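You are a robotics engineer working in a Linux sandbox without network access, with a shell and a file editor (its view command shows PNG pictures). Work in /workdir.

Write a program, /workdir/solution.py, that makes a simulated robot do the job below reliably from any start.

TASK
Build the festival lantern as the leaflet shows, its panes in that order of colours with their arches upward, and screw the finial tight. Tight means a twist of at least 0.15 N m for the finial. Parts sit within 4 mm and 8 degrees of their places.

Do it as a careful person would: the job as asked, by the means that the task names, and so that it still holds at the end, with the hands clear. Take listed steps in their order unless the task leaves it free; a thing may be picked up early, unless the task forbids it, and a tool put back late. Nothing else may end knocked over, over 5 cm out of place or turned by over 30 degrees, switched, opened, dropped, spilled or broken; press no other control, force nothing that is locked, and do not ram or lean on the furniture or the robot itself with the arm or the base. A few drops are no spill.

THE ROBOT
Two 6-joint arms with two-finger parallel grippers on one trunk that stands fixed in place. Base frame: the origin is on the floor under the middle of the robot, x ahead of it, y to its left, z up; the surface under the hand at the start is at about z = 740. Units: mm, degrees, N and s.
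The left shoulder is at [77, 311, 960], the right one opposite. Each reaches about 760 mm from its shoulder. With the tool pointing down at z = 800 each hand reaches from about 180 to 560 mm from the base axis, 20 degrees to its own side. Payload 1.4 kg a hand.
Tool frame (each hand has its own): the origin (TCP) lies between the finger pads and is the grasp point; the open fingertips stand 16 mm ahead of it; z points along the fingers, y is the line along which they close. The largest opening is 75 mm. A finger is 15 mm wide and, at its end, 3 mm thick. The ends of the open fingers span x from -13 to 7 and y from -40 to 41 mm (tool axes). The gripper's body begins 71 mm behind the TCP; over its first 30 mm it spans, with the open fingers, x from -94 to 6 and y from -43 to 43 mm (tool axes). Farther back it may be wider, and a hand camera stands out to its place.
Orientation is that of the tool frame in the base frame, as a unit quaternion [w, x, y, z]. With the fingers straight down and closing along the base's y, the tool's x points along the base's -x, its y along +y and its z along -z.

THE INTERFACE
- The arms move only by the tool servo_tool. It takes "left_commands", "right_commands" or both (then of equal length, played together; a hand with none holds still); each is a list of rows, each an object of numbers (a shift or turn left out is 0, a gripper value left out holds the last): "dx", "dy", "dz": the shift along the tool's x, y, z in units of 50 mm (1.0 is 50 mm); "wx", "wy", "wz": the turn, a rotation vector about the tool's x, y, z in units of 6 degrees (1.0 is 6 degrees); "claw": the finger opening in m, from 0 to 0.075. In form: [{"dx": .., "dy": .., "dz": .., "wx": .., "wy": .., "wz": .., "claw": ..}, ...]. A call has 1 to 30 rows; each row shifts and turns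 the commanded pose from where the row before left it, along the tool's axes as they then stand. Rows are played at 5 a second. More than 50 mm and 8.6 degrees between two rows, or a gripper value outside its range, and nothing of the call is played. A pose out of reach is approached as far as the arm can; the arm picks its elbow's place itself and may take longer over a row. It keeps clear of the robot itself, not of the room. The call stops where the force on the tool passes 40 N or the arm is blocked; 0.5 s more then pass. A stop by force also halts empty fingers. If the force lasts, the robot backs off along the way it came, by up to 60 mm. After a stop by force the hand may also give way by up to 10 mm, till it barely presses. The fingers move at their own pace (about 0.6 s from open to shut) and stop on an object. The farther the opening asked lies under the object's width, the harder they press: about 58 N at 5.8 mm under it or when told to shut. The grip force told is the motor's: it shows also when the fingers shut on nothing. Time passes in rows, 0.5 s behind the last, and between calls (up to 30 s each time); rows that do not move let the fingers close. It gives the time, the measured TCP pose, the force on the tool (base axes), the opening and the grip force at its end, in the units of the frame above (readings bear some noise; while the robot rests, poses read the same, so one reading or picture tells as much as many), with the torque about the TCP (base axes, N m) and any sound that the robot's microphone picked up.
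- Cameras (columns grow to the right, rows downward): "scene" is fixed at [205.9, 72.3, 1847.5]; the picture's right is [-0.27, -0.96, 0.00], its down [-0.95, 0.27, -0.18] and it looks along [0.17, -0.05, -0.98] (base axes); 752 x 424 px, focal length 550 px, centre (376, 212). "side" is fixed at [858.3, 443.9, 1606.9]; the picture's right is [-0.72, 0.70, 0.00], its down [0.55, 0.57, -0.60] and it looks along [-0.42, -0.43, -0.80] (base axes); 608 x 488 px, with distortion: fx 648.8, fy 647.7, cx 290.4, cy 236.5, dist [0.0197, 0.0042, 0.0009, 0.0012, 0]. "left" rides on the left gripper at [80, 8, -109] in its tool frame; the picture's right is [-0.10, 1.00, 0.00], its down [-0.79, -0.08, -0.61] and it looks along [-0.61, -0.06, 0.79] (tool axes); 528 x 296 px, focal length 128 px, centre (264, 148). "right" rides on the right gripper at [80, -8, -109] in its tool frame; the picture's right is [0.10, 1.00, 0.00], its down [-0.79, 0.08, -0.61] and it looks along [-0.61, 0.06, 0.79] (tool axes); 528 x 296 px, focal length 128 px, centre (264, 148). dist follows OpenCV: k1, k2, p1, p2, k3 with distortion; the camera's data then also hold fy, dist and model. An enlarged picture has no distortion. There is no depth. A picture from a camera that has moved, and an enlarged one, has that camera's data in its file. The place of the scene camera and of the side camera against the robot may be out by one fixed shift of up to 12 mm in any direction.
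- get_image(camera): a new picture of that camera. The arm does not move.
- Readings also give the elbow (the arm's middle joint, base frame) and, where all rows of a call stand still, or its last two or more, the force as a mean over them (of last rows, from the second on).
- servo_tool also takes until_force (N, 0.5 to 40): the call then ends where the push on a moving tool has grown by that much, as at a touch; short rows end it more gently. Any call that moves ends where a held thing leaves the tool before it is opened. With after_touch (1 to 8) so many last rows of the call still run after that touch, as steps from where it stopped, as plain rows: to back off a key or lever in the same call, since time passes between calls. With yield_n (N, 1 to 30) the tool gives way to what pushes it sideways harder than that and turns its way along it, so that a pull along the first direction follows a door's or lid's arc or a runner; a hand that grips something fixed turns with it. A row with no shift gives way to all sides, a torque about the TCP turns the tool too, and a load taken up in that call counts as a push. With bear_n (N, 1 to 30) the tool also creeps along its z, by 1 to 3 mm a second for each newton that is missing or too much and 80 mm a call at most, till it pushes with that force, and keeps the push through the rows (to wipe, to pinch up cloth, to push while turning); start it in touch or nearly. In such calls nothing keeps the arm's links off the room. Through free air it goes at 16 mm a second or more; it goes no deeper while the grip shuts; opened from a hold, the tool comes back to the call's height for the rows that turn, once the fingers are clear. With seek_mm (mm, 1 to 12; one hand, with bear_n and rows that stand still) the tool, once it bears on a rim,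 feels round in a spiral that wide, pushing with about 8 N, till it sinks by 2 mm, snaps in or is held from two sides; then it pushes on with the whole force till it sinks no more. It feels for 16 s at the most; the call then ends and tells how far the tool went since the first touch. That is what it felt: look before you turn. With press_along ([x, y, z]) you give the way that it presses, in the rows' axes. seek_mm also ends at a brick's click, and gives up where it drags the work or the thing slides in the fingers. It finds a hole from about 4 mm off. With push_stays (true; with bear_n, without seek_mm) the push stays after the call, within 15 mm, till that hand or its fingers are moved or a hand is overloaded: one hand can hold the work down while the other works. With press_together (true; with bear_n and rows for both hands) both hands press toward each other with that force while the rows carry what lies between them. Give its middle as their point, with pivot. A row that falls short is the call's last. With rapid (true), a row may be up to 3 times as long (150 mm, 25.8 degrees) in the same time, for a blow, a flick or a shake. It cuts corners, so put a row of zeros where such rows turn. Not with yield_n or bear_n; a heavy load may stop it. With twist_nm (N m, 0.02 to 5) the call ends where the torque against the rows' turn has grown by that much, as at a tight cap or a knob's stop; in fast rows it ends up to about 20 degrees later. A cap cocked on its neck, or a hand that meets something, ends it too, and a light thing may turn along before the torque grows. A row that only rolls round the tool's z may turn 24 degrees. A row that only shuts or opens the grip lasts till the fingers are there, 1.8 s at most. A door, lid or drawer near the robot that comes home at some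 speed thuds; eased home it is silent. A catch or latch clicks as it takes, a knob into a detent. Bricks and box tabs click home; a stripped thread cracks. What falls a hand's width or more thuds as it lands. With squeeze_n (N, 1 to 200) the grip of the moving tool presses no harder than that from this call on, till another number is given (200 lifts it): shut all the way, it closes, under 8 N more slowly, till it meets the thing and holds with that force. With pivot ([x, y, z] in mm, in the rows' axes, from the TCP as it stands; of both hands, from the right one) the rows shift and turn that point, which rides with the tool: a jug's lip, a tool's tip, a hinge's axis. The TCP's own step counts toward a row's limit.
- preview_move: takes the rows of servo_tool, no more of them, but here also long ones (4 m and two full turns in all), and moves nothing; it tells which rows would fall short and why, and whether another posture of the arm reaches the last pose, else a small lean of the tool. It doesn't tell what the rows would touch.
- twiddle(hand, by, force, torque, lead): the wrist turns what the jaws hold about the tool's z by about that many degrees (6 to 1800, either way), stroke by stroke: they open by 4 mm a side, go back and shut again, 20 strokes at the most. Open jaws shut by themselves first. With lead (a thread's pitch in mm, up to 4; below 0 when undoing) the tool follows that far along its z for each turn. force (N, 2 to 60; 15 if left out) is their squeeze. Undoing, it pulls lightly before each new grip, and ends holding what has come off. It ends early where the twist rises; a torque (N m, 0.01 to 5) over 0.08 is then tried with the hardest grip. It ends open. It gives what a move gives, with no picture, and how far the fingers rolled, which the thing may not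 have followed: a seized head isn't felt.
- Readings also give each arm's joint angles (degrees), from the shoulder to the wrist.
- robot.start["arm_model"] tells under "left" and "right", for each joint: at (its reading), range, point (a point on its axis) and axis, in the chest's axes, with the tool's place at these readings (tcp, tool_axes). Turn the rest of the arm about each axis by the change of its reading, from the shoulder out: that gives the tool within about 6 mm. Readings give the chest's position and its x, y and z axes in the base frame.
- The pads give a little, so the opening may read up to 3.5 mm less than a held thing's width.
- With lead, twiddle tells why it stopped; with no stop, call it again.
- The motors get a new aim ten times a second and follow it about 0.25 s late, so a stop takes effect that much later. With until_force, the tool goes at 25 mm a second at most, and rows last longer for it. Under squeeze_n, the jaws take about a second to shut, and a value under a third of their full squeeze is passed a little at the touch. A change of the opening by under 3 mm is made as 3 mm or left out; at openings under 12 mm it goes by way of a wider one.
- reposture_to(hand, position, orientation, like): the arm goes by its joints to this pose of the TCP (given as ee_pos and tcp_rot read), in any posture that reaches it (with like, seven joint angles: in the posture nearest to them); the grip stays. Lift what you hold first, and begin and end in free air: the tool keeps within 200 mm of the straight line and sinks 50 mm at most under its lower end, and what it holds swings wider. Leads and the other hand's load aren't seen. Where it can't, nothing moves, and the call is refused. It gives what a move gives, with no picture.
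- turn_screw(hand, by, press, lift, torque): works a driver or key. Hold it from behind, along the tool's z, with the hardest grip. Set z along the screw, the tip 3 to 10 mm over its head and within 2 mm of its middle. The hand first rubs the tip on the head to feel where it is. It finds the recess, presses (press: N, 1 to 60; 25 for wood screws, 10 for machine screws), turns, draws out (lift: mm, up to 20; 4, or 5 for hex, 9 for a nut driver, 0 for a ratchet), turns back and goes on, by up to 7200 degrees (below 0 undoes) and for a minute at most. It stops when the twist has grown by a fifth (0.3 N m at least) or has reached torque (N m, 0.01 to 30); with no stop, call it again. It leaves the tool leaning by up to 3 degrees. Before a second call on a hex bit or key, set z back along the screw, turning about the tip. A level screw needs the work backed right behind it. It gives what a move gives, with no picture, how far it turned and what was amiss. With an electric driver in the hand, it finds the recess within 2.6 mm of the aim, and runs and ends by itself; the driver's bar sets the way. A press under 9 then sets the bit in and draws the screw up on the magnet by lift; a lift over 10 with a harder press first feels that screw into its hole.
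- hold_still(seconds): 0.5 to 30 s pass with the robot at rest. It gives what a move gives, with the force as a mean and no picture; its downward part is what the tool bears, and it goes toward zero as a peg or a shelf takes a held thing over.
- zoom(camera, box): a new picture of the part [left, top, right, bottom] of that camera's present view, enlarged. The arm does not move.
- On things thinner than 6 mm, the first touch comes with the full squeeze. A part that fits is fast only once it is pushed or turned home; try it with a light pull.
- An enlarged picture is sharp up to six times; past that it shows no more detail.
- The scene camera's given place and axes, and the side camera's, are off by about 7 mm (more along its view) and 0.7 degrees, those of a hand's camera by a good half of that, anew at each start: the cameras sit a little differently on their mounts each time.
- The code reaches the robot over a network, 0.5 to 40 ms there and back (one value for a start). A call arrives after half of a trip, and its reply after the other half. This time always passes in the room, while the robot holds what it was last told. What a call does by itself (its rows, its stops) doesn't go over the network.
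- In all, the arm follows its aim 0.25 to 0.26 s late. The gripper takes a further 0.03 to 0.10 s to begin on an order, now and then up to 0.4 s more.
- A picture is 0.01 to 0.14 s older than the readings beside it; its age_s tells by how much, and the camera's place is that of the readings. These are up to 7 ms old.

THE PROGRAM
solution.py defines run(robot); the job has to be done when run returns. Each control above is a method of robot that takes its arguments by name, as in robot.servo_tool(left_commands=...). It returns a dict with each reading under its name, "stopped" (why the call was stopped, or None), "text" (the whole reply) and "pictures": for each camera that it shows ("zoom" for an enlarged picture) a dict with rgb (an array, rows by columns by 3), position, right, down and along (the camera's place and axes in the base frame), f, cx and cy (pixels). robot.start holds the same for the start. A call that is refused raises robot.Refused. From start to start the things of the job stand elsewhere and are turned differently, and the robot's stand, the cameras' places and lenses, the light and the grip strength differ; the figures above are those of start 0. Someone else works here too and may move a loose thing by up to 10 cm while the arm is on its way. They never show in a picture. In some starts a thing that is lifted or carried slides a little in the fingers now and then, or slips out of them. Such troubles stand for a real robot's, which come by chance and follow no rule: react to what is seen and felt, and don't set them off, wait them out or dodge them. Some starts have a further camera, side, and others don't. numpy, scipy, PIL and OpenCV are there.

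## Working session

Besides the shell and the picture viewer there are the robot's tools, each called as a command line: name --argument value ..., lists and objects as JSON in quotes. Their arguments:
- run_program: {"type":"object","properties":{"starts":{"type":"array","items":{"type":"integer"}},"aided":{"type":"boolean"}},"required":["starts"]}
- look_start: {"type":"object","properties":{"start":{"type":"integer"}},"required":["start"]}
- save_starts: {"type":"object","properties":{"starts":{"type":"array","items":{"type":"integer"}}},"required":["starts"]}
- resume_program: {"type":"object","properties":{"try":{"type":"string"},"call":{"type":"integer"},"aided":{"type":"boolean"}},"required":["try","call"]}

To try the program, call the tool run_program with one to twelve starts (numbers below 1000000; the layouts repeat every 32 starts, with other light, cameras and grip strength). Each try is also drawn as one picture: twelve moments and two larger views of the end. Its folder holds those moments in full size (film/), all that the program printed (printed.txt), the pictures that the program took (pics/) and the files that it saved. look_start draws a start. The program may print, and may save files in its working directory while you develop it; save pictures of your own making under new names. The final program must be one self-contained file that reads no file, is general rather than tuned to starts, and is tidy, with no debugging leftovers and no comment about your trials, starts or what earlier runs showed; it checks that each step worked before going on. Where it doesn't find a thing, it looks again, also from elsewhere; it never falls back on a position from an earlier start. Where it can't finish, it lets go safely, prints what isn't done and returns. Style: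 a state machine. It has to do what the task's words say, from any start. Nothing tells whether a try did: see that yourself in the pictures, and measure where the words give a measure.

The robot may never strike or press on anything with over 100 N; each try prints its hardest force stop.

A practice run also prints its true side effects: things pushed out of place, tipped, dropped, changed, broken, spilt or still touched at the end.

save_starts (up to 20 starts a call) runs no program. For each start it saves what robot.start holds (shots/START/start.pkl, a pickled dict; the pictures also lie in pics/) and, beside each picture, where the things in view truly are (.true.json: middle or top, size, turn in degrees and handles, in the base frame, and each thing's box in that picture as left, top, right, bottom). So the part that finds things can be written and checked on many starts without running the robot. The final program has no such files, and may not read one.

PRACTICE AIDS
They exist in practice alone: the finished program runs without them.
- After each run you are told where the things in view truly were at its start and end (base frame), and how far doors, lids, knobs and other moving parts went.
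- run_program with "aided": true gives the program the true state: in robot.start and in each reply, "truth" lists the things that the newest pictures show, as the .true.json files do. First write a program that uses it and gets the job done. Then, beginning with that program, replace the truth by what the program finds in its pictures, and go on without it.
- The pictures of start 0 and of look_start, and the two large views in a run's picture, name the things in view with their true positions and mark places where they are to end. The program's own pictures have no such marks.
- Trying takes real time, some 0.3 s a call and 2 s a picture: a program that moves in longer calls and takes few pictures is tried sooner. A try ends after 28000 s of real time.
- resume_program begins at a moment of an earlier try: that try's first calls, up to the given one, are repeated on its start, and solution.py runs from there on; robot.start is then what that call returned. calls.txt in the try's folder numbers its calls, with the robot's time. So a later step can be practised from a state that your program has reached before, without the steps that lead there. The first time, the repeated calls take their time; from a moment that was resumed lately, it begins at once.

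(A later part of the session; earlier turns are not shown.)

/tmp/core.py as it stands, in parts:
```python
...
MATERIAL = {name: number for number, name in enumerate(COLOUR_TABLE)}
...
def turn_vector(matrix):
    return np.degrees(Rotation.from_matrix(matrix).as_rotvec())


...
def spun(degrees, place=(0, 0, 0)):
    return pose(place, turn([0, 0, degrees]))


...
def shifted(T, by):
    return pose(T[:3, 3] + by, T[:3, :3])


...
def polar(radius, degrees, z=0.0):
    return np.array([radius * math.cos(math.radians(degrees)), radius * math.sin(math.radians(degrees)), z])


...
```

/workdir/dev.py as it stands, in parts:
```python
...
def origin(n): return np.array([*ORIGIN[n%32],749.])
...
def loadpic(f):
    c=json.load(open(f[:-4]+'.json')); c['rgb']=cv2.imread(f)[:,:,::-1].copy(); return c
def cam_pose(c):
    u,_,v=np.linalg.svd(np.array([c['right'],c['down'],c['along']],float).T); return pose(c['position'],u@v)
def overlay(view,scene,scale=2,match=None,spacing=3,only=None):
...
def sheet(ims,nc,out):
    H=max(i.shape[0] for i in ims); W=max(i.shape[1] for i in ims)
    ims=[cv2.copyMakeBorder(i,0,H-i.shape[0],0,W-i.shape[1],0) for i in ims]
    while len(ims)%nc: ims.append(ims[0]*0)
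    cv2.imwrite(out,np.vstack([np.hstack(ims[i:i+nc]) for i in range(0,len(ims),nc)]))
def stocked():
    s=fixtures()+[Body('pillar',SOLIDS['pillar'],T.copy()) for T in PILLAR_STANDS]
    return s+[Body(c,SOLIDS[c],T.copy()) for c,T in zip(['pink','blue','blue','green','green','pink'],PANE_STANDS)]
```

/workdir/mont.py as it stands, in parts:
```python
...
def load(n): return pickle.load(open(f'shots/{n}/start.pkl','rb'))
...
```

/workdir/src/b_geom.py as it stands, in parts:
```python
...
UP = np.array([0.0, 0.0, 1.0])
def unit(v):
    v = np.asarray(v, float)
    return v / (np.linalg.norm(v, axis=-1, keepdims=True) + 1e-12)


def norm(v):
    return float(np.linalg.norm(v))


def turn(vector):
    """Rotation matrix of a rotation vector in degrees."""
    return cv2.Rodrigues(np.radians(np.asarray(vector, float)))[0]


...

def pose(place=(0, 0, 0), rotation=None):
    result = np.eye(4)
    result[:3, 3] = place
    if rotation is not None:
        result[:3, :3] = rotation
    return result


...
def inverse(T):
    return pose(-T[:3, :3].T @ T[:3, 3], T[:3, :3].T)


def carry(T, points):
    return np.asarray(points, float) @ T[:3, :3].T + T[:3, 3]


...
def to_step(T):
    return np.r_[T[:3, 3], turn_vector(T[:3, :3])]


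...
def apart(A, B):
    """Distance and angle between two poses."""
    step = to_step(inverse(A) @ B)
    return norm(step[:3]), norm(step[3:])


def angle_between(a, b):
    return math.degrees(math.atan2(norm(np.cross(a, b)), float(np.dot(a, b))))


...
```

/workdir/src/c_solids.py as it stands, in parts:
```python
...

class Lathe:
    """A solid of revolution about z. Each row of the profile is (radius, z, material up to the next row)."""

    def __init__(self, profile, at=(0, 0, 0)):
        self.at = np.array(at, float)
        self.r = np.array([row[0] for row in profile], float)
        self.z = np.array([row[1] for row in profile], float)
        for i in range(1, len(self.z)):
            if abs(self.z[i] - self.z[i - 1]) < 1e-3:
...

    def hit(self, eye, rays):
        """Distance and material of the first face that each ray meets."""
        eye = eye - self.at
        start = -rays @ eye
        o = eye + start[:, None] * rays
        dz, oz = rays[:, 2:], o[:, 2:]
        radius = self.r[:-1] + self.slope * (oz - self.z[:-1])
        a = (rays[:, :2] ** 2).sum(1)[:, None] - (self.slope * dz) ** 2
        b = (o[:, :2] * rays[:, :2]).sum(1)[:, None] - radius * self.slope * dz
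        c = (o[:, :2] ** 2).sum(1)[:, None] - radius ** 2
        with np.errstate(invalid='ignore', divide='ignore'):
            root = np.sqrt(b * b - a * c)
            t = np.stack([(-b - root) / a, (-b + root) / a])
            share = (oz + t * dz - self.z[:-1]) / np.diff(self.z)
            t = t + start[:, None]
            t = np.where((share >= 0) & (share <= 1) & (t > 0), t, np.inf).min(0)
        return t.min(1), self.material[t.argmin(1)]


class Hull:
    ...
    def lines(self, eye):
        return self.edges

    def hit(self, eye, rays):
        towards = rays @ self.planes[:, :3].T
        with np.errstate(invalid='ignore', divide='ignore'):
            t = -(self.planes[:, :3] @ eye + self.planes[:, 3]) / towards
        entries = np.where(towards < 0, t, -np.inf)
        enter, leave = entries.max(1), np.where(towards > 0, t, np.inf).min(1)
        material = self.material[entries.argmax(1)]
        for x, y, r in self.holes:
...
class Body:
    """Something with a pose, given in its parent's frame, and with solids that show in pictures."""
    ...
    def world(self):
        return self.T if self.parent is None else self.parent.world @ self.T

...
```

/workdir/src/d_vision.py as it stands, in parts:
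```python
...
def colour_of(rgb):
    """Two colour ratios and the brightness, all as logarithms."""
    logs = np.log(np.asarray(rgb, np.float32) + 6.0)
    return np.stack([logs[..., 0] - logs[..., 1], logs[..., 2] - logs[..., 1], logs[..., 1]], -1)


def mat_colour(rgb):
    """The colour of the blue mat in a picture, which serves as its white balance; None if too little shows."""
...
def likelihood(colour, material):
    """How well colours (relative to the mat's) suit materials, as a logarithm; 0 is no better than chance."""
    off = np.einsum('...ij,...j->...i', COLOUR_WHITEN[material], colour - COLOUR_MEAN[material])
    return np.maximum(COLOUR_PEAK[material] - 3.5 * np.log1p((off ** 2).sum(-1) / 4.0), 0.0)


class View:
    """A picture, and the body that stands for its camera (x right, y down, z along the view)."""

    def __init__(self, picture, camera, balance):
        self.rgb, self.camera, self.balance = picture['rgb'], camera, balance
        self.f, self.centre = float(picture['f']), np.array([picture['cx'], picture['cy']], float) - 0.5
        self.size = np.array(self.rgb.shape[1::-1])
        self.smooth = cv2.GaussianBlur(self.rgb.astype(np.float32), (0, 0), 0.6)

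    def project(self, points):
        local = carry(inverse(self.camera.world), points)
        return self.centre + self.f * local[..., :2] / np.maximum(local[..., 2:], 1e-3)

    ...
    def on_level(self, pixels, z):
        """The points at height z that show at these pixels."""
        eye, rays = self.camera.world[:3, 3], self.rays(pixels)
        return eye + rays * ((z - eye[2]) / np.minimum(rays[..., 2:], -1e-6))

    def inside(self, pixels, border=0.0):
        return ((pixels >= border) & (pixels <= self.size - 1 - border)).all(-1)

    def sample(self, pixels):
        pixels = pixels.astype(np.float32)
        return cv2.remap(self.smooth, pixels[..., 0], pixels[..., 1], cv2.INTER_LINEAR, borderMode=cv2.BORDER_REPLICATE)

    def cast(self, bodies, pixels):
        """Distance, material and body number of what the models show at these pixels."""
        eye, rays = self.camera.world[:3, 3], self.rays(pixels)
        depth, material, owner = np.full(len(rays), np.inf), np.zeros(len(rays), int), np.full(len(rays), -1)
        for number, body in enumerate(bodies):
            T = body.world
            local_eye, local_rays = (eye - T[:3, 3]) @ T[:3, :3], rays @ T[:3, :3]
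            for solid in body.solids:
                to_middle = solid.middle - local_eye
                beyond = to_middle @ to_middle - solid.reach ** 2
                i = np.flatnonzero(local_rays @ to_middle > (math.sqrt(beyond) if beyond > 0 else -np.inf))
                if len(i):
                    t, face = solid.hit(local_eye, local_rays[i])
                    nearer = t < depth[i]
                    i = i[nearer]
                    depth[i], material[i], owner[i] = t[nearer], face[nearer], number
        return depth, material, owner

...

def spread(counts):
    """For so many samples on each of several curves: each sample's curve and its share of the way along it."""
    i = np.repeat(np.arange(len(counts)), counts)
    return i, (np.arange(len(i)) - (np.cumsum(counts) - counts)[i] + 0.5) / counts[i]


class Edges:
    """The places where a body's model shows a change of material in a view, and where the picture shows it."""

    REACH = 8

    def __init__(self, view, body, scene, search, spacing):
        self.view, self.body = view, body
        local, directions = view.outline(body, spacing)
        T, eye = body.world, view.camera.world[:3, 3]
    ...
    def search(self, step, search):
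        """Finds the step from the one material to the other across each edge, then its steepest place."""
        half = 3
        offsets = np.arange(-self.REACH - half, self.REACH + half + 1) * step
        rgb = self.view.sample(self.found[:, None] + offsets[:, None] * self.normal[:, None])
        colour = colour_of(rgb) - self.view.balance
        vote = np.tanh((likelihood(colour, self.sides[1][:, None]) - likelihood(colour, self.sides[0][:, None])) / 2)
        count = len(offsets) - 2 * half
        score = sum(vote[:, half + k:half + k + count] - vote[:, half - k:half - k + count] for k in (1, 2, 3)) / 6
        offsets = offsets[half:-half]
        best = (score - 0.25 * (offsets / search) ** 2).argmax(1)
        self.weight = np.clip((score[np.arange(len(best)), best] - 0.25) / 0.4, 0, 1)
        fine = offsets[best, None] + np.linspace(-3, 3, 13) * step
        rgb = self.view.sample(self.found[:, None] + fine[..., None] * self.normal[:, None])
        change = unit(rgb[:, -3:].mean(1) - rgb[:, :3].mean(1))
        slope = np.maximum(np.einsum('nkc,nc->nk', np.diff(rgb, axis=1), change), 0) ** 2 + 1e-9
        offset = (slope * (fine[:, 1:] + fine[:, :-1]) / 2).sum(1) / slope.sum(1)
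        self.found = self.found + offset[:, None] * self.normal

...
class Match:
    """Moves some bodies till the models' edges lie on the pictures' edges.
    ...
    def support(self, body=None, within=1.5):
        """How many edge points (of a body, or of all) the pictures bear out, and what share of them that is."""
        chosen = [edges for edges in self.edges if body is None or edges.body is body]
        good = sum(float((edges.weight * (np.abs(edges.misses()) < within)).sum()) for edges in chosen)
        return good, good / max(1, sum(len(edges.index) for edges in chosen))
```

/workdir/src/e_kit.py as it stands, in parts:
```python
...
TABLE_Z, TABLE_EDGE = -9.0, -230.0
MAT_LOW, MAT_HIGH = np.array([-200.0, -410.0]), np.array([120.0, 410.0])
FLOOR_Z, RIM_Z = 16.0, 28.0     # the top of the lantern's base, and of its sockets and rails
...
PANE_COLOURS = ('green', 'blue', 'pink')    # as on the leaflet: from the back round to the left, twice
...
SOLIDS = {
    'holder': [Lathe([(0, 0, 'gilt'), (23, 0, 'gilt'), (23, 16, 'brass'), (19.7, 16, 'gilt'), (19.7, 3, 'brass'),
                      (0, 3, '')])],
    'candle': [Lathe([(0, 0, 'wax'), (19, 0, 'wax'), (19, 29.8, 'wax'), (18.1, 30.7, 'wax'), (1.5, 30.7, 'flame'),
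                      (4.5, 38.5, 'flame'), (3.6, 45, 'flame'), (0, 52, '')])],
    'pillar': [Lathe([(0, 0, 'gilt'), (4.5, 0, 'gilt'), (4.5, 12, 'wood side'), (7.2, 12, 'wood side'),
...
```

```bash
cd /workdir && cat > src/f_linkage.py <<'E'

# ---------------------------------------------------------------------------- an arm's joints

class Linkage:
    """The six moving joints of an arm, in the robot's base frame: turn, shoulder, elbow, and three at the wrist."""

    MOVING = [0, 1, 3, 4, 5, 6]

    def __init__(self, model, chest):
        self.rest = np.array(model['at'])[self.MOVING]
        self.limits = np.array(model['range'])[self.MOVING]
        self.points = carry(chest, np.array(model['point'])[self.MOVING])
        self.axes = unit(np.array(model['axis'])[self.MOVING] @ chest[:3, :3].T)
        self.tool = chest @ pose(model['tcp'], squared(np.array(model['tool_axes']).T))
        foot, shoulder, elbow, wrist, hinge, roll = self.points
        self.sense = np.sign(self.axes[0, 2])
        self.root = np.array([foot[0], foot[1], shoulder[2]])
        self.offset = norm(shoulder - self.root)
        self.upper, self.fore = norm(elbow - shoulder), norm(wrist - elbow)
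        self.kink = angle_between(wrist - elbow, UP) - self.rest[1] - self.rest[2]
        crossing = hinge + self.axes[4] * ((roll - hinge) @ self.axes[4])
        self.neck, self.crossing = norm(crossing - wrist), carry(inverse(self.tool), crossing)

    def chain(self, joints):
        """The tool's pose, and a point and the direction of each joint's axis."""
        T, points, axes = np.eye(4), [], []
        for point, axis, angle in zip(self.points, self.axes, joints - self.rest):
            points.append(carry(T, point))
            axes.append(T[:3, :3] @ axis)
            rotation = turn(axis * angle)
            T = T @ pose(point - rotation @ point, rotation)
        return T @ self.tool, np.array(points), np.array(axes)

    def solve(self, T):
        """The joint angles for a tool pose, or for a stack of them; NaN where it is out of reach."""
        x, z = T[..., :3, 0], T[..., :3, 2]
        wrist = T[..., :3, 3] + T[..., :3, :3] @ self.crossing - self.root
        azimuth = np.arctan2(wrist[..., 1], wrist[..., 0])
        cosine, sine = np.cos(azimuth), np.sin(azimuth)
        pitch = (np.arctan2(z[..., 0] * cosine + z[..., 1] * sine, z[..., 2]) + math.pi / 4) % (2 * math.pi) - math.pi / 4
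        lean = np.arcsin(np.clip(z[..., 1] * cosine - z[..., 0] * sine, -1, 1))
        plain = np.stack([np.cos(pitch) * cosine, np.cos(pitch) * sine, -np.sin(pitch)], -1)
        roll = np.arctan2((x * np.cross(z, plain)).sum(-1), (x * plain).sum(-1))
        out = np.hypot(wrist[..., 0], wrist[..., 1]) - self.offset - self.neck * np.sin(pitch)
        up = wrist[..., 2] - self.neck * np.cos(pitch)
        with np.errstate(invalid='ignore'):
            bend = np.arccos((out ** 2 + up ** 2 - self.upper ** 2 - self.fore ** 2) / (2 * self.upper * self.fore))
        shoulder = np.arctan2(out, up) - np.arctan2(self.fore * np.sin(bend), self.upper + self.fore * np.cos(bend))
        elbow = bend - math.radians(self.kink)
        return np.degrees(np.stack([self.sense * azimuth, shoulder, elbow, pitch - shoulder - elbow,
                                    math.pi / 2 - self.sense * lean, self.sense * roll], -1))

    def margin(self, joints):
        """How far the joints are from their limits, and the elbow from straight."""
        room = np.minimum(joints - self.limits[:, 0], self.limits[:, 1] - joints).min(-1)
        return np.nan_to_num(np.minimum(room, (joints[..., 2] + self.kink - 14) / 1.5), nan=-99)
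E
python3 - <<'E'
s=open('/workdir/src/b_geom.py').read()
s=s.replace("def pose(place",'''def squared(matrix):
    """The rotation matrix nearest to a rounded one."""
    u, _, v = np.linalg.svd(np.asarray(matrix, float))
    return u @ v


def pose(place''',1)
open('/workdir/src/b_geom.py','w').write(s)
E
cat > errm.py <<'E'
from dev import *
R=pickle.load(open('c006.pkl','rb'))
def feats(L,q):
    T,P,A=L.chain(q); Rm=T[:3,:3]
    tw=lambda p,a: np.r_[Rm.T@np.cross(a,T[:3,3]-p)*math.pi/180,Rm.T@a]
    J=np.array([tw(p,a) for p,a in zip(P,A)]).T
    masses=[((P[1]+P[2])/2,1.,1),((P[2]+P[3])/2,1.,2),(P[4],.6,3),(carry(T,[-44,0,-100]),.9,5)]
    tau=np.array([sum(m*(np.cross(c-P[i],-UP)@A[i]) for c,m,k in masses if k>=i) for i in range(6)])/100
    F=dict(off=J,flex=(J*tau)[:,1:5],gain=J*(q-[0,40,70,30,90,0])/50,shift=np.r_[Rm.T,np.zeros((3,3))],tip=np.array([tw(L.root,a) for a in np.eye(3)]).T,
      toolt=np.eye(6)[:,:3],toolr=np.eye(6)[:,3:],play=(J*np.tanh(tau*10))[:,3:5],
      link=np.array([np.r_[Rm.T@unit(P[2]-P[1]),0,0,0],np.r_[Rm.T@unit(P[3]-P[2]),0,0,0]]).T,
      twist=np.array([tw(P[i],unit(P[i+1]-P[i])) for i in (1,2)]+[tw(P[i],np.cross(A[i],unit(P[i+1]-P[i]))) for i in (1,2)]).T)
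    return T,J,F
D=[]
for n,obs in R.items():
    st=pickle.load(open(f'shots/{n-32}/start.pkl','rb'))
    for h in('left','right'):
        L=Linkage(st['arm_model'][h],pose((0,0,960))); rows=[]; qp=None
        for o in obs:
            if o['h']!=h: continue
            T,J,F=feats(L,o['q']); y=to_step(inverse(o['T'])@pose(origin(n))@o['true'])
            F['dir']=J*np.sign(o['q']-qp) if qp is not None else J*0; qp=o['q']
            rows.append((y,o['cov']*1+np.diag([.1,.1,.1,.04,.04,.04])**2,J,F,o['q']))
        D.append(rows)
print('fk check',apart(T,o['T']),L.solve(T)-o['q'])
def nll(S,ret=False):
    tot=0; E=[]; TH=[]
    for rows in D:
        ks=[k for k in S if k!='white']; sig=np.concatenate([np.broadcast_to(S[k],rows[0][3][k].shape[1]) for k in ks]); P=np.diag(sig**2); x=np.zeros(len(sig)); e=[]
        for y,C,J,F,q in rows:
            H=np.concatenate([F[k] for k in ks],1); V=H@P@H.T+C+J@np.diag(np.broadcast_to(S['white'],6)**2)@J.T; r=y-H@x; K=P@H.T@np.linalg.inv(V)
            tot+=r@np.linalg.solve(V,r)+np.linalg.slogdet(V)[1]; x=x+K@r; P=P-K@H@P; e.append(r)
        E.append(e); TH.append(x)
    return (tot,np.array(E),np.array(TH)) if ret else tot
S=dict(off=1.5,flex=.1,gain=.1,shift=2,tip=.3,toolt=3,toolr=.4,play=.1,link=1,twist=.2,dir=.05,white=.05)
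for it in range(4):
    for k in S:
        S[k]=min([S[k]*f for f in (.4,.7,1,1.4,2.5)],key=lambda v:nll({**S,k:v}))
t,E,TH=nll(S,True); print({k:round(v,3) for k,v in S.items()},t)
for i in (0,1,2,3,5,8,13): print(i,np.sqrt((E[:,i]**2).mean(0)))
print(TH[:,:10]); print(TH.mean(0)); print(TH.std(0))
E
python3 errm.py
```

```text
fk check (0.2856855470488138, 0.039423188795291914) [ 0.   -0.02  0.03 -0.    0.01  0.01]
{'off': 1.5, 'flex': 0.04, 'gain': 0.022, 'shift': 7.0, 'tip': 0.735, 'toolt': 4.2, 'toolr': 0.28, 'play': 0.14, 'link': 0.026, 'twist': 0.022, 'dir': 0.024, 'white': 0.05} -876.1290852727786
0 [6.18 4.3  5.21 1.64 1.96 1.78]
1 [2.52 3.17 1.8  0.29 0.52 0.22]
2 [2.41 2.41 1.25 0.26 0.22 0.23]
3 [2.03 1.54 1.24 0.28 0.24 0.17]
5 [0.74 1.08 0.72 0.09 0.16 0.1 ]
8 [1.05 0.97 0.56 0.11 0.12 0.1 ]
13 [0.57 1.   0.47 0.11 0.14 0.13]
[[ 0.25 -0.05  0.39  0.1   0.81 -0.83  0.04  0.02  0.03  0.  ]
 [-0.01  1.31  0.34  0.38 -0.22  0.82 -0.01  0.01  0.02  0.  ]
 [-0.46  0.02 -0.04 -0.09 -1.57 -3.74  0.03  0.03  0.03  0.  ]
 [-0.    0.28 -0.    3.74  0.54  1.05  0.01  0.02  0.03  0.  ]
 [-0.5   0.13 -0.18 -4.35 -1.93  1.28  0.03  0.01  0.02  0.  ]
 [ 0.34  0.51 -0.29 -0.28  1.05 -1.49  0.01  0.01  0.01  0.  ]
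 [ 0.37  0.7   0.24 -1.26  1.   -0.77  0.02  0.02  0.02  0.  ]
 [-0.29  0.11  0.22 -0.95 -1.08 -1.7   0.03  0.01  0.02  0.  ]
 [ 0.45  0.54 -0.54  4.21  2.56 -3.33  0.03  0.01  0.02  0.  ]
 [-0.16  0.03 -0.17  1.32 -0.33  0.68  0.01  0.02  0.03  0.  ]
 [-0.07 -0.19  0.43 -2.35 -0.33 -2.07  0.03  0.01  0.02  0.  ]
 [ 0.17  0.32  0.11 -1.03  0.54 -0.28  0.02  0.01  0.02  0.  ]
 [ 0.44  0.19  0.16  2.51  2.54  1.77  0.01  0.02  0.02  0.  ]
 [ 0.17  0.32 -0.3  -2.82  0.48 -0.29  0.03  0.01  0.01  0.  ]
 [ 0.09  0.42 -0.29 -0.25  0.43  0.65  0.03  0.02  0.03  0.  ]
 [-0.89  0.6   0.11  1.3  -3.43 -0.17  0.03  0.03  0.02  0.  ]]
[-0.01  0.33  0.01  0.01  0.07 -0.53  0.02  0.02  0.02  0.    0.    0.   -0.   -0.01 -0.   -0.01 -0.81 -1.07 -2.58  0.01 -0.86 -0.02 -0.2   1.33 -3.08 -0.04  0.01  0.01  0.    0.12 -0.   -0.   -0.
  0.   -0.    0.   -0.02 -0.01  0.   -0.01 -0.02 -0.01]
[0.36 0.35 0.28 2.2  1.5  1.56 0.01 0.01 0.01 0.   0.   0.   0.   0.   0.   0.01 9.18 2.19 2.08 0.16 0.25 0.09 3.33 3.   3.66 0.28 0.2  0.06 0.02 0.03 0.   0.   0.   0.   0.01 0.   0.02 0.01 0.01
 0.01 0.01 0.01]
```

```bash
cd /workdir && cat >> errm.py <<'E'
ks=[k for k in S if k!='white']; names=[f'{k}{i}' for k in ks for i in range(D[0][0][3][k].shape[1])]
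sig=np.concatenate([np.broadcast_to(max(S[k],.3),D[0][0][3][k].shape[1]) for k in ks]).astype(float); mu=sig*0; wh=np.ones(6)*.05
for it in range(60):
    X=[];V=[];RES=[]
    for rows in D:
        A=np.diag(1/sig**2); b=mu/sig**2
        for y,C,J,F,q in rows:
            H=np.concatenate([F[k] for k in ks],1); Wt=np.linalg.inv(C+J@np.diag(wh**2)@J.T); A+=H.T@Wt@H; b+=H.T@Wt@y
        P=np.linalg.inv(A); x=P@b; X.append(x); V.append(np.diag(P))
        RES.append([y-np.concatenate([F[k] for k in ks],1)@x for y,C,J,F,q in rows])
    X=np.array(X); sig=np.sqrt((X**2).mean(0)+np.mean(V,0))
RES=np.array(RES); print(' '.join(f'{n}={s:.2f}({m:.2f})' for n,s,m in zip(names,sig,X.mean(0)) if s>.03)); print(np.sqrt((RES**2).mean((0,1)))); print(np.sqrt((RES**2).mean(1))); 
i=[k for k,n in enumerate(names) if n[:3] in('off','shi') or n[:5]=='toolt']; print(X[:,i])
E
python3 errm.py | tail -34
```

```text
off0=0.32(-0.01) off1=0.44(0.31) off2=0.10(0.01) off3=2.20(-0.09) off4=1.48(0.09) off5=1.67(-0.53) flex0=0.03(0.03) flex1=0.03(0.01) flex2=0.29(0.26) flex3=0.55(0.29) gain0=0.06(0.02) gain1=0.03(0.00) gain3=0.04(-0.00) gain4=0.32(-0.23) shift0=9.29(-0.90) shift1=2.38(-1.01) shift2=2.59(-1.88) tip0=0.13(0.01) tip1=0.92(-0.88) tip2=0.32(-0.05) toolt0=3.26(-0.05) toolt1=3.25(1.30) toolt2=4.31(-2.09) toolr0=0.29(-0.04) toolr1=0.21(-0.02) toolr2=0.30(0.00) play0=0.31(0.00) play1=0.05(0.02) link0=0.14(-0.01) link1=0.18(0.01) twist0=0.04(0.00) twist2=0.05(-0.01) dir0=0.05(-0.04) dir4=0.03(-0.02)
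[0.63 0.68 0.5  0.1  0.11 0.09]
[[0.29 0.63 0.28 0.06 0.07 0.11]
 [0.47 0.62 0.29 0.05 0.09 0.1 ]
 [0.4  0.46 0.3  0.1  0.08 0.07]
 [1.12 0.84 0.4  0.11 0.09 0.08]
 [0.42 0.64 0.31 0.05 0.06 0.08]
 [0.82 0.39 0.85 0.09 0.15 0.1 ]
 [0.32 0.63 0.65 0.1  0.14 0.11]
 [0.9  0.75 0.89 0.09 0.15 0.08]
 [0.73 0.56 0.34 0.06 0.07 0.07]
 [0.88 0.81 0.56 0.07 0.18 0.09]
 [0.42 0.66 0.39 0.08 0.08 0.1 ]
 [0.39 0.49 0.41 0.07 0.13 0.1 ]
 [0.42 0.49 0.34 0.09 0.05 0.07]
 [0.75 0.84 0.59 0.14 0.11 0.08]
 [0.36 0.39 0.37 0.06 0.08 0.11]
 [0.66 1.2  0.52 0.2  0.16 0.1 ]]
[[  0.16   0.07   0.07   0.11   0.81  -0.85   0.55  -1.64  -1.12   3.27  -0.66  -1.65]
 [ -0.02   0.82   0.03   0.69  -0.18   0.83   1.39  -2.18  -2.45   3.81   4.95  -3.24]
 [ -0.28   0.16  -0.    -0.22  -1.57  -3.75  -1.2   -0.34  -1.6   -1.23   2.55  -7.76]
 [ -0.02   0.27   0.01   3.56   0.54   1.03  16.15   0.58  -3.55   3.04   0.15  -0.24]
 [ -0.31   0.32  -0.01  -4.55  -1.81   1.27 -19.34   1.71  -0.03   0.43   2.43   4.29]
 [  0.2    0.38  -0.02  -0.48   1.03  -1.46  -2.38   1.18  -0.53   3.54   2.76  -0.31]
 [  0.21   0.48   0.04  -1.01   1.05  -0.79  -4.54  -1.07  -0.24  -2.07  -0.35   0.3 ]
 [ -0.18   0.2    0.03  -1.08  -1.03  -1.69  -5.65   0.29  -2.4    0.51   4.84  -4.83]
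 [  0.29   0.49  -0.04   3.67   2.48  -3.28  14.29  -6.63  -4.87  -4.81  -1.11  -3.92]
 [ -0.1    0.16   0.01   0.97  -0.3    0.72   3.28  -2.11  -2.64  -7.89   6.12   3.45]
 [ -0.03   0.06   0.06  -2.31  -0.28  -2.09  -9.58  -0.69  -0.55   2.36   2.91  -2.46]
 [  0.11   0.2    0.01  -0.99   0.53  -0.27  -4.73   1.1   -1.82  -0.05  -0.58  -6.57]
 [  0.27   0.18   0.03   2.49   2.57   1.75   9.79  -3.03  -2.93  -0.35   2.47  -1.05]
 [  0.11   0.37  -0.    -3.18   0.46  -0.3  -14.85   0.74  -2.43  -4.32   2.06   0.57]
 [  0.06   0.27  -0.03  -0.5    0.44   0.64  -2.8   -0.38  -0.77   0.93  -1.56  -0.38]
 [ -0.55   0.5    0.02   1.37  -3.34  -0.17   5.2   -3.63  -2.15   2.1   -6.2   -9.66]]
```

```bash
cd /workdir && python3 - <<'E'
s=open('errm.py').read()
s=s.replace("    return T,J,F","    F['ro']=J*np.array([0,0,0,1,1,1])[:,None]; F['wr']=np.r_[np.zeros((3,3)),Rm.T]; F['sc']=np.r_[Rm.T*(T[:3,3]-[450,0,900])/100,np.zeros((3,3))]\n    return T,J,F")
s=s.replace("dir=.05,","dir=.05,ro=.5,wr=.3,sc=.2,").replace("range(4):","range(0):").replace("range(60)","range(150)")
s+="\nprint(np.median([np.sqrt(np.diag(r[1])) for rows in D for r in rows],0))\nprint(RES[3]);print(RES[15])"
s=s.replace("; print(np.sqrt((RES**2).mean(1))); ","").replace("; print(X[:,i])","")
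open('errm.py','w').write(s)
E
python3 errm.py | tail -31
```

```text
off0=0.38(-0.01) off1=0.42(0.29) off2=0.07(0.01) off3=2.20(-0.09) off4=1.48(0.09) off5=1.61(-0.48) flex0=0.03(0.03) flex1=0.03(0.01) flex2=0.29(0.26) flex3=0.92(0.78) gain0=0.07(0.02) gain4=0.15(-0.04) shift0=9.29(-0.89) shift1=2.36(-0.99) shift2=2.62(-1.89) tip0=0.14(0.01) tip1=0.92(-0.88) tip2=0.26(-0.03) toolt0=3.26(-0.06) toolt1=3.24(1.31) toolt2=4.31(-2.08) toolr0=0.29(-0.04) toolr1=0.21(-0.02) toolr2=0.35(0.01) play0=0.32(0.00) play1=0.03(0.01) link0=0.09(-0.00) link1=0.13(0.00) twist2=0.05(-0.01) dir0=0.05(-0.04) dir4=0.03(-0.02) ro1=0.04(0.00) ro2=0.04(0.00) ro3=0.04(0.00) ro4=0.04(-0.00) ro5=0.41(-0.04) sc0=0.03(-0.00) sc1=0.06(-0.00) sc2=0.14(-0.00)
[0.63 0.68 0.5  0.1  0.11 0.09]
[0.5  0.48 0.48 0.12 0.18 0.09]
[[ 0.44 -0.12 -0.42 -0.01  0.03  0.02]
 [ 0.22 -0.2  -0.11  0.    0.03  0.07]
 [-0.01  0.27 -0.1  -0.01 -0.03 -0.06]
 [-0.24 -0.26 -0.1   0.    0.    0.11]
 [ 0.39  0.07  0.43 -0.03  0.09 -0.06]
 [-0.33 -0.09  0.07  0.1  -0.09  0.08]
 [-3.73 -0.57  0.43 -0.32  0.14  0.09]
 [ 0.24 -1.22  0.49 -0.12  0.08 -0.16]
 [ 0.42  0.2  -0.03 -0.08  0.02 -0.08]
 [-0.28  0.6   0.36 -0.01  0.09  0.02]
 [-0.6   2.04 -0.79  0.05  0.21  0.01]
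 [-0.61 -1.66  0.44 -0.13 -0.07  0.07]
 [-1.33  0.73  0.53  0.01  0.1   0.03]
 [ 0.34  0.1  -0.46  0.1   0.05 -0.07]]
[[ 0.17  0.39  0.29  0.04  0.04 -0.01]
 [ 0.37 -0.45  0.39  0.09 -0.17  0.02]
 [-0.34 -0.29  0.06  0.08  0.    0.05]
 [-0.31  3.96  0.65  0.67 -0.07  0.01]
 [-0.13 -0.34  0.    0.04 -0.04  0.09]
 [-0.14  1.17 -1.1   0.09  0.11 -0.11]
 [ 1.38  0.23 -0.75  0.13 -0.41  0.17]
 [-0.21  0.45 -0.06 -0.    0.1  -0.1 ]
 [-0.15 -0.11  0.04  0.03  0.12  0.12]
 [ 0.27  0.37 -0.12 -0.02  0.11 -0.13]
 [ 0.47  0.84 -0.21  0.12 -0.17 -0.01]
 [ 0.19 -1.1   0.32  0.04 -0.02  0.07]
 [-1.43  0.25  0.83 -0.19  0.14  0.11]
 [ 1.2   0.1   0.65 -0.07 -0.19 -0.12]]
```

```bash
cd /workdir
cat > src/g_find.py <<'E'

# ---------------------------------------------------------------------------- finding things

UPRIGHT, UPSIDE_DOWN, LYING = np.eye(3), turn([180, 0, 0]), turn([0, 90, 0])
RESTS = {   # the ways each part can lie, with the headings that differ
    'holder': [(UPRIGHT, 1), (UPSIDE_DOWN, 1), (LYING, 12)], 'candle': [(UPRIGHT, 1), (LYING, 24)],
    'pillar': [(UPRIGHT, 1), (LYING, 48)], 'ring': [(UPRIGHT @ turn([0, 0, 10 * k]), 1) for k in range(6)],
    'dome': [(UPRIGHT, 1), (turn([0, 140, 0]), 24)], 'bead': [(UPRIGHT, 1), (LYING, 12)],
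    'finial': [(UPRIGHT, 1), (LYING, 24)], **{colour: [(UPRIGHT, 24), (LYING, 36)] for colour in PANE_COLOURS},
}


class Part(Body):
    """A loose part. Its origin is in the middle of its underside."""

    def __init__(self, name, T=None):
        super().__init__(name, SOLIDS[name], T)
        self.middle = self.solids[0].middle
        self.skin = np.concatenate([solid.skin(3.0) for solid in self.solids])
        self.radius = np.linalg.norm(self.skin - self.middle, axis=1).max()

    @property
    def centre(self):
        return carry(self.world, self.middle)

    def doubt(self, shift, tilt, spin=None):
        """A covariance of its pose, for shifts along the world's axes and turns about its own middle."""
        lever = np.eye(6)
        lever[:3, 3:] = np.cross(self.middle, np.eye(3)).T * math.pi / 180
        axes = np.kron(np.eye(2), self.world[:3, :3].T)
        spread = np.r_[np.broadcast_to(shift, 3), tilt, tilt, tilt if spin is None else spin]
        return lever @ axes @ np.diag(spread ** 2) @ axes.T @ lever.T

    def height_over_ground(self, T):
        points = carry(T, self.skin)
        return float((points[:, 2] - ground(points)).min())

    def resting(self, place, rotation):
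        """Its pose on the ground with its middle over this place."""
        T = pose(np.r_[place[:2], 0] - rotation @ self.middle, rotation)
        return shifted(T, -self.height_over_ground(T) * UP)


def ground(points):
    """The height of the table, the mat or the lantern's base under each point."""
    flat = np.asarray(points)[..., :2]
    on_base = (np.abs(flat @ np.array([polar(1, angle)[:2] for angle in (0, 60, 120)]).T) < 76).all(-1)
    return np.where(on_base, FLOOR_Z, np.where(((flat > MAT_LOW) & (flat < MAT_HIGH)).all(-1), 0.0, TABLE_Z))


def find_board(view, height):
    """The board's pose in the frame of the view's camera, from the outline of its blue mat at about this height."""
    cell = 6.0
    x, y = np.mgrid[0:1000:cell, -900:900:cell]
    pixels = view.project(np.stack([x, y, np.full_like(x, height)], -1))
    blue = np.tanh(likelihood(view.colour(pixels), MATERIAL['mat']) - 1.0) * view.inside(pixels)
    best = (-np.inf, None)
    for yaw in range(-30, 31, 2):
        around = np.mgrid[-50:51, -90:91].transpose(1, 2, 0) * cell @ turn([0, 0, yaw])[:2, :2]
        beyond = np.maximum(MAT_LOW - around, around - MAT_HIGH).max(-1)
        shape = np.where(beyond < 0, 1.0, -1.0) * (np.abs(beyond) < 40)
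        score = cv2.filter2D(blue.astype(np.float32), -1, shape.astype(np.float32), borderType=cv2.BORDER_CONSTANT)
        i = np.unravel_index(score.argmax(), score.shape)
        best = max(best, (score[i], spun(yaw, (x[i], y[i], height))), key=lambda pair: pair[0])
    return best[1]


def window(view, part, wider, cells):
    """A square grid of pixels round a part, and the size in mm of one of its cells at the part's distance."""
    far = max(carry(inverse(view.camera.world), part.centre)[2], 1.1 * part.radius)
    middle = view.project(part.centre)
    half = wider * part.radius * view.f / far * math.hypot(1, norm(middle - view.centre) / view.f)
    steps = np.linspace(-half, half, cells)
    return middle + np.stack(np.meshgrid(steps, steps), -1), 2 * half / (cells - 1) * far / view.f


def evidence(view, part, others):
    """How much of a part's area in a view (in mm²) looks like it rather than like what lies behind; and that area."""
    pixels, cell = window(view, part, 1.15, 64)
    pixels = pixels[view.inside(pixels)]
    depth, material, _ = view.cast([part], pixels)
    pixels, material, depth = (each[np.isfinite(depth)] for each in (pixels, material, depth))
    behind_depth, behind, _ = view.cast(others, pixels)
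    shows = (depth < behind_depth) & (material != behind)
    if not shows.any():
        return 0.0, 0.0
    votes = vote(view.colour(pixels[shows][None])[0], material[shows], behind[shows])
    return float(votes.sum()) * cell ** 2, int(shows.sum()) * cell ** 2


def likely_places(view, part, others, low, high, count):
    """Places between two corners where a view has the part's colours and the other models do not explain them."""
    cell = 3.0
    x, y = np.mgrid[low[0]:high[0]:cell, low[1]:high[1]:cell]
    points = np.stack([x, y, ground(np.stack([x, y], -1)) + 8.0], -1)
    pixels = view.project(points)
    shows = view.inside(pixels)
    if not shows.any():
        return []
    behind, colour = view.cast(others, pixels[shows])[1], view.colour(pixels)[shows]
    materials = {int(material) for solid in part.solids for material in solid.material} - {MATERIAL['finger'], MATERIAL['bore']}
    gain = np.zeros(x.shape, np.float32)
    gain[shows] = np.max([vote(colour, material, behind) for material in materials], 0) * (behind != MATERIAL['other'])
    gain = cv2.GaussianBlur(np.maximum(gain, 0), (0, 0), 0.45 * part.radius / cell)
    places = []
    while len(places) < count and gain.max() > 0.04:
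        i = np.unravel_index(gain.argmax(), gain.shape)
        places.append((float(gain[i]), view, points[i]))
        gain[np.hypot(x - x[i], y - y[i]) < 1.3 * part.radius] = 0
    return places


def likely_poses(view, part, others, place):
    """For each way that a part can lie, the pose near a place that suits a view best; for two headings if they differ."""
    part.T = part.resting(place, UPRIGHT)
    part.T = shifted(part.T, view.on_level(view.project(place), part.centre[2]) - part.centre)
    place = part.centre
    pixels, _ = window(view, part, 2.0, 72)
    colour, (behind_depth, behind, _) = view.colour(pixels), view.cast(others, pixels.reshape(-1, 2))
    shows = view.inside(pixels) & (behind_depth.reshape(72, 72) > norm(place - view.camera.world[:3, 3]) - 2 * part.radius)
    votes = {int(material): (vote(colour, material, behind.reshape(72, 72)) * shows).astype(np.float32)
             for solid in part.solids for material in solid.material}
    found = []
    for rest, headings in RESTS[part.name]:
        tried = []
        for k in range(headings):
            part.T = part.resting(place, turn([0, 0, 360 * k / headings]) @ rest)
            depth, material, _ = view.cast([part], pixels[14:-14, 14:-14].reshape(-1, 2))
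            material = np.where(np.isfinite(depth), material, -1).reshape(44, 44)
            score = sum(cv2.matchTemplate(votes[m], (material == m).astype(np.float32), cv2.TM_CCORR) for m in votes)
            row, column = np.unravel_index(score.argmax(), score.shape)
            moved = view.on_level(view.project(part.centre) + pixels[row, column] - pixels[14, 14], part.centre[2])
            tried.append((float(score.max()), part.resting(moved, part.T[:3, :3])))
        best = max(range(headings), key=lambda k: tried[k][0])
        found += [(tried[k][0], view, tried[k][1]) for k in {best, (best + headings // 2) % headings}]
    return found


def settle(views, part, others, coarse):
    """Matches a resting part to the views. Gives how well they bear it out, as an area and as two shares."""
    for searches, shift, tilt in (([14, 9, 6], (6, 6, 2), 8), ([6, 4], (3, 3, 1.5), 8))[not coarse:]:
        match = Match(views, others + [part], {part: part.doubt(shift, tilt, 12)}, searches, [part], 3.0)
        sight = unit(part.centre - views[0].camera.world[:3, 3])
        part.T = shifted(part.T, sight * np.clip(part.height_over_ground(part.T) / max(-sight[2], 0.5), -8, 8))
    good, area = np.sum([evidence(view, part, others) for view in views], 0)
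    return good, good / max(area, 1.0), match.support(within=2.0)[1]


def find_part(views, part, others, low, high):
    """Searches the views for a part that rests between two corners. Sets its pose and tells whether it was found."""
    before = part.T
    places = [place for view in views for place in likely_places(view, part, others, low, high, 4)]
    poses = [each for _, view, place in sorted(places, key=lambda each: -each[0])[:6]
             for each in likely_poses(view, part, others, place)]
    best = (0.0, None)
    for _, view, T in sorted(poses, key=lambda each: -each[0])[:6]:
        part.T = T
        good, share, edges = settle([view], part, others, True)
        if share > 0.3 and edges > 0.3 and good > 0.25 * part.radius ** 2:
            best = max(best, (good * (0.5 + edges), part.T), key=lambda pair: pair[0])
    part.T = before if best[1] is None else best[1]
    return best[1] is not None
E
python3 - <<'E'
s=open('/workdir/src/c_solids.py').read()
s=s.replace('''    def hit(self, eye, rays):
        """Distance and material''','''    def skin(self, spacing):
        """Points all over the surface."""
        i, share = spread(np.ceil(np.hypot(np.diff(self.r), np.diff(self.z)) / spacing).astype(int), 0.0)
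        r, z = (np.r_[each[i] + share * np.diff(each)[i], each[-1]] for each in (self.r, self.z))
        return rings(np.c_[self.at + np.outer(z, UP), r], spacing)

    def hit(self, eye, rays):
        """Distance and material''')
s=s.replace('''        return self.edges

''','''        return self.edges

    def skin(self, spacing):
        """Points along all edges."""
        along = self.edges[:, 1] - self.edges[:, 0]
        i, share = spread(np.ceil(np.linalg.norm(along, axis=1) / spacing).astype(int), 0.0)
        return np.r_[self.corners, self.edges[i, 0] + share[:, None] * along[i], rings(self.circles, spacing)]

''')
s=s.replace('''class Lathe:''','''def spread(counts, first=0.5):
    """For so many samples on each of several curves: each sample's curve and its share of the way along it."""
    i = np.repeat(np.arange(len(counts)), counts)
    return i, (np.arange(len(i)) - (np.cumsum(counts) - counts)[i] + first) / counts[i]


def rings(circles, spacing):
    """Points round level circles, each given as (x, y, z, radius)."""
    i, share = spread(np.ceil(2 * math.pi * circles[:, 3] / spacing + 0.1).astype(int))
    return circles[i, :3] + circles[i, 3:] * np.c_[np.cos(2 * math.pi * share), np.sin(2 * math.pi * share), 0 * share]


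class Lathe:''')
open('/workdir/src/c_solids.py','w').write(s)
s=open('/workdir/src/d_vision.py').read()
a=s.index('def spread('); b=s.index('class Edges'); s=s[:a]+s[b:]
s=s.replace('''class View:''','''def vote(colour, material, other):
    """From 1, where a colour speaks for a material, to -1, where it speaks for the other."""
    return np.tanh((likelihood(colour, material) - likelihood(colour, other)) / 2)


class View:''')
s=s.replace('''    def cast(self''','''    def colour(self, pixels):
        return colour_of(self.sample(pixels)) - self.balance

    def cast(self''')
s=s.replace('''        rgb = self.view.sample(self.found[:, None] + offsets[:, None] * self.normal[:, None])
        colour = colour_of(rgb) - self.view.balance
        vote = np.tanh((likelihood(colour, self.sides[1][:, None]) - likelihood(colour, self.sides[0][:, None])) / 2)
''','''        colour = self.view.colour(self.found[:, None] + offsets[:, None] * self.normal[:, None])
        votes = vote(colour, self.sides[1][:, None], self.sides[0][:, None])
''').replace("sum(vote[:, half + k:half + k + count] - vote[","sum(votes[:, half + k:half + k + count] - votes[")
open('/workdir/src/d_vision.py','w').write(s)
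E
cat > t_find.py <<'E'
from dev import *
def truth(n):
    d={}
    for cam in ('scene','side','left','right'):
        for t in json.load(open(f'shots/{n%32}/pics/000_{cam}.true.json'))['things']: d[t['name'].split()[-1]]=np.array(t['centre'])-origin(n)
    return d
def one(n):
    d=f'runs/006_start{n}/pics/'; P=[loadpic(d+f) for f in('004_scene.png','006_zoom.png','007_zoom.png','008_zoom.png')]; t=time.time()
    cam=Body('cam',T=cam_pose(P[0])); bal=mat_colour(P[0]['rgb']); vs=[View(p,cam,bal) for p in P]
    B=find_board(vs[0],749); cam.T=inverse(B)@cam.T; scene=stocked()
    Match(vs[:1],scene,{cam:[25,25,25,1.5,1.5,1.5]},[14,8,5]); m=Match(vs[1:],scene,{cam:[10,10,10,.6,.6,.6]},[6,4])
    B2=cam_pose(P[0])@inverse(cam.T); out=f'{n} {B[:3,3]-origin(n)} {B2[:3,3]-origin(n)} {turn_vector(B2[:3,:3])} {np.round(m.support(),2)} {time.time()-t:.1f}s\n  '; tr=truth(n)
    for k in('dome','ring','candle','holder','bead','finial'):
        p=Part(k); t=time.time(); ok=find_part(vs[1:],p,scene,(-240,-620),(175,440))
        if ok:
            v=min(vs[1:],key=lambda v:norm(v.project(p.centre)-v.centre)); T=p.T; s=settle([v],p,scene,False); p.T=T; scene.append(p)
            out+=f'{k} {np.round(p.centre-tr.get(k,0))} t{angle_between(p.T[:3,2],UP):.0f} {s[1]:.2f}/{s[2]:.2f} {time.time()-t:.1f}s; '
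        else: out+=k+' MISSING; '
    ims=[]
    for p in scene[16:]:
        v=min(vs[1:],key=lambda v:norm(v.project(p.centre)-v.centre)); c=v.project(p.centre); s=70/(p.radius*v.f/norm(p.centre-cam.T[:3,3]))
        ims.append(cv2.getRectSubPix(overlay(v,scene,s,only=[p],spacing=2/s),(170,170),tuple(map(float,(c+.5)*s))))
    return out,ims+[ims[0]*0]*(6-len(ims)),(cam.T,bal,[(p.name,p.T) for p in scene[16:]])
if __name__=='__main__':
    from multiprocessing import Pool
    N=[32,33,34,35,38,39,40,41]; R=Pool(2).map(one,N); print('\n'.join(r[0] for r in R)); sheet(sum([r[1] for r in R],[]),12,'v/a.png'); pickle.dump(dict(zip(N,[r[2] for r in R])),open('s006.pkl','wb'))
E
export OMP_NUM_THREADS=1; time python3 t_find.py
```

```text
32 [-15.   6.   0.] [-18.64   4.59   3.15] [-0.12  0.85  0.51] [2556.66    0.9 ] 0.5s
  dome [-0. -1.  0.] t1 0.89/0.85 0.7s; ring [-0. -0.  0.] t0 0.98/0.91 0.4s; candle MISSING; holder [-0. -0.  1.] t2 0.91/1.00 0.4s; bead [ 100. -427.   -1.] t5 0.90/0.74 0.4s; finial [-178. -257.   13.] t92 0.84/1.00 0.5s; 
33 [-3. -2.  0.] [-2.67 -1.89 -1.03] [-0.04  0.16  0.02] [2362.89    0.85] 0.5s
  dome [-0. -1.  1.] t1 0.88/0.93 0.7s; ring [-0. -0.  0.] t0 0.99/0.92 0.4s; candle MISSING; holder [-0. -0.  2.] t7 0.99/1.00 0.4s; bead [ -77. -318.    8.] t2 0.93/0.98 0.4s; finial [-134. -362.   12.] t94 0.95/1.00 0.4s; 
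34 [21. 14.  0.] [10.4   8.34 22.59] [ 0.35 -0.55  0.14] [2304.72    0.92] 0.5s
  dome [-0. -0.  1.] t6 0.56/0.70 0.7s; ring [-0. -0.  0.] t0 0.98/0.98 0.4s; candle MISSING; holder [-0.  0.  4.] t9 0.99/0.98 0.4s; bead [-125.  -88.    8.] t6 0.91/0.79 0.3s; finial [-222. -216.    5.] t86 0.91/0.79 0.4s; 
35 [-1.  2.  0.] [-0.71  0.5  -3.08] [-0.42 -0.11  0.11] [1628.24    0.79] 0.5s
  dome [ 0. -0. -0.] t6 0.88/0.97 0.7s; ring [0. 0. 0.] t0 0.99/0.93 0.4s; candle [ 85. 199.  -3.] t107 0.23/0.71 0.4s; holder MISSING; bead [-197. -334.    8.] t3 0.99/0.96 0.3s; finial [ 157. -326.    3.] t99 0.94/1.00 0.4s; 
38 [ 1. 10.  0.] [ 1.79  1.02 11.13] [-0.23 -0.19  0.63] [1715.95    0.71] 0.5s
  dome [-0. -0. -0.] t8 0.89/0.96 0.6s; ring [ 0. -0.  4.] t3 0.98/0.96 0.4s; candle MISSING; holder [-0. -0.  1.] t165 0.00/0.00 0.3s; bead MISSING; finial [-132. -105.   14.] t85 0.93/1.00 0.4s; 
39 [-17.   8.   0.] [-17.07   5.51  -5.94] [0.25 0.86 0.27] [2605.54    0.86] 0.5s
  dome [ 0. -1.  1.] t1 0.86/0.87 0.7s; ring [-0. -0.  0.] t0 0.99/0.91 0.4s; candle [-0.  0.  1.] t2 0.86/0.88 0.5s; holder [-0. -0.  1.] t3 0.92/0.96 0.4s; bead [-198. -126.    7.] t5 0.98/0.96 0.4s; finial [ 145. -238.    4.] t91 0.62/0.99 0.5s; 
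40 [-9.  2.  0.] [-17.13  -4.88  15.9 ] [-0.22  0.63 -0.09] [2612.45    0.87] 0.5s
  dome [-0. -0.  0.] t1 0.89/0.98 0.7s; ring [ 0. -0.  0.] t0 0.98/0.91 0.4s; candle [-0.  0.  0.] t1 0.98/0.95 0.5s; holder [-1. -1.  1.] t10 0.98/0.97 0.4s; bead [ 160. -202.   -2.] t1 0.93/0.33 0.3s; finial [-117. -405.   12.] t95 0.77/1.00 0.4s; 
41 [5. 6. 0.] [ 0.61  2.45 -1.45] [0.48 0.7  0.79] [2081.61    0.9 ] 0.5s
  dome [-0. -0.  1.] t1 0.82/0.82 0.6s; ring [-0. -0.  0.] t0 0.99/0.98 0.4s; candle [-15.  -0. -12.] t89 0.45/0.31 0.4s; holder [-1.  1.  5.] t167 0.97/1.00 0.4s; bead [ 133. -199.    4.] t85 0.95/0.96 0.3s; finial [-194. -251.   12.] t93 0.93/1.00 0.4s; 
real	0m13.667s
user	0m26.127s
sys	0m0.287s
```

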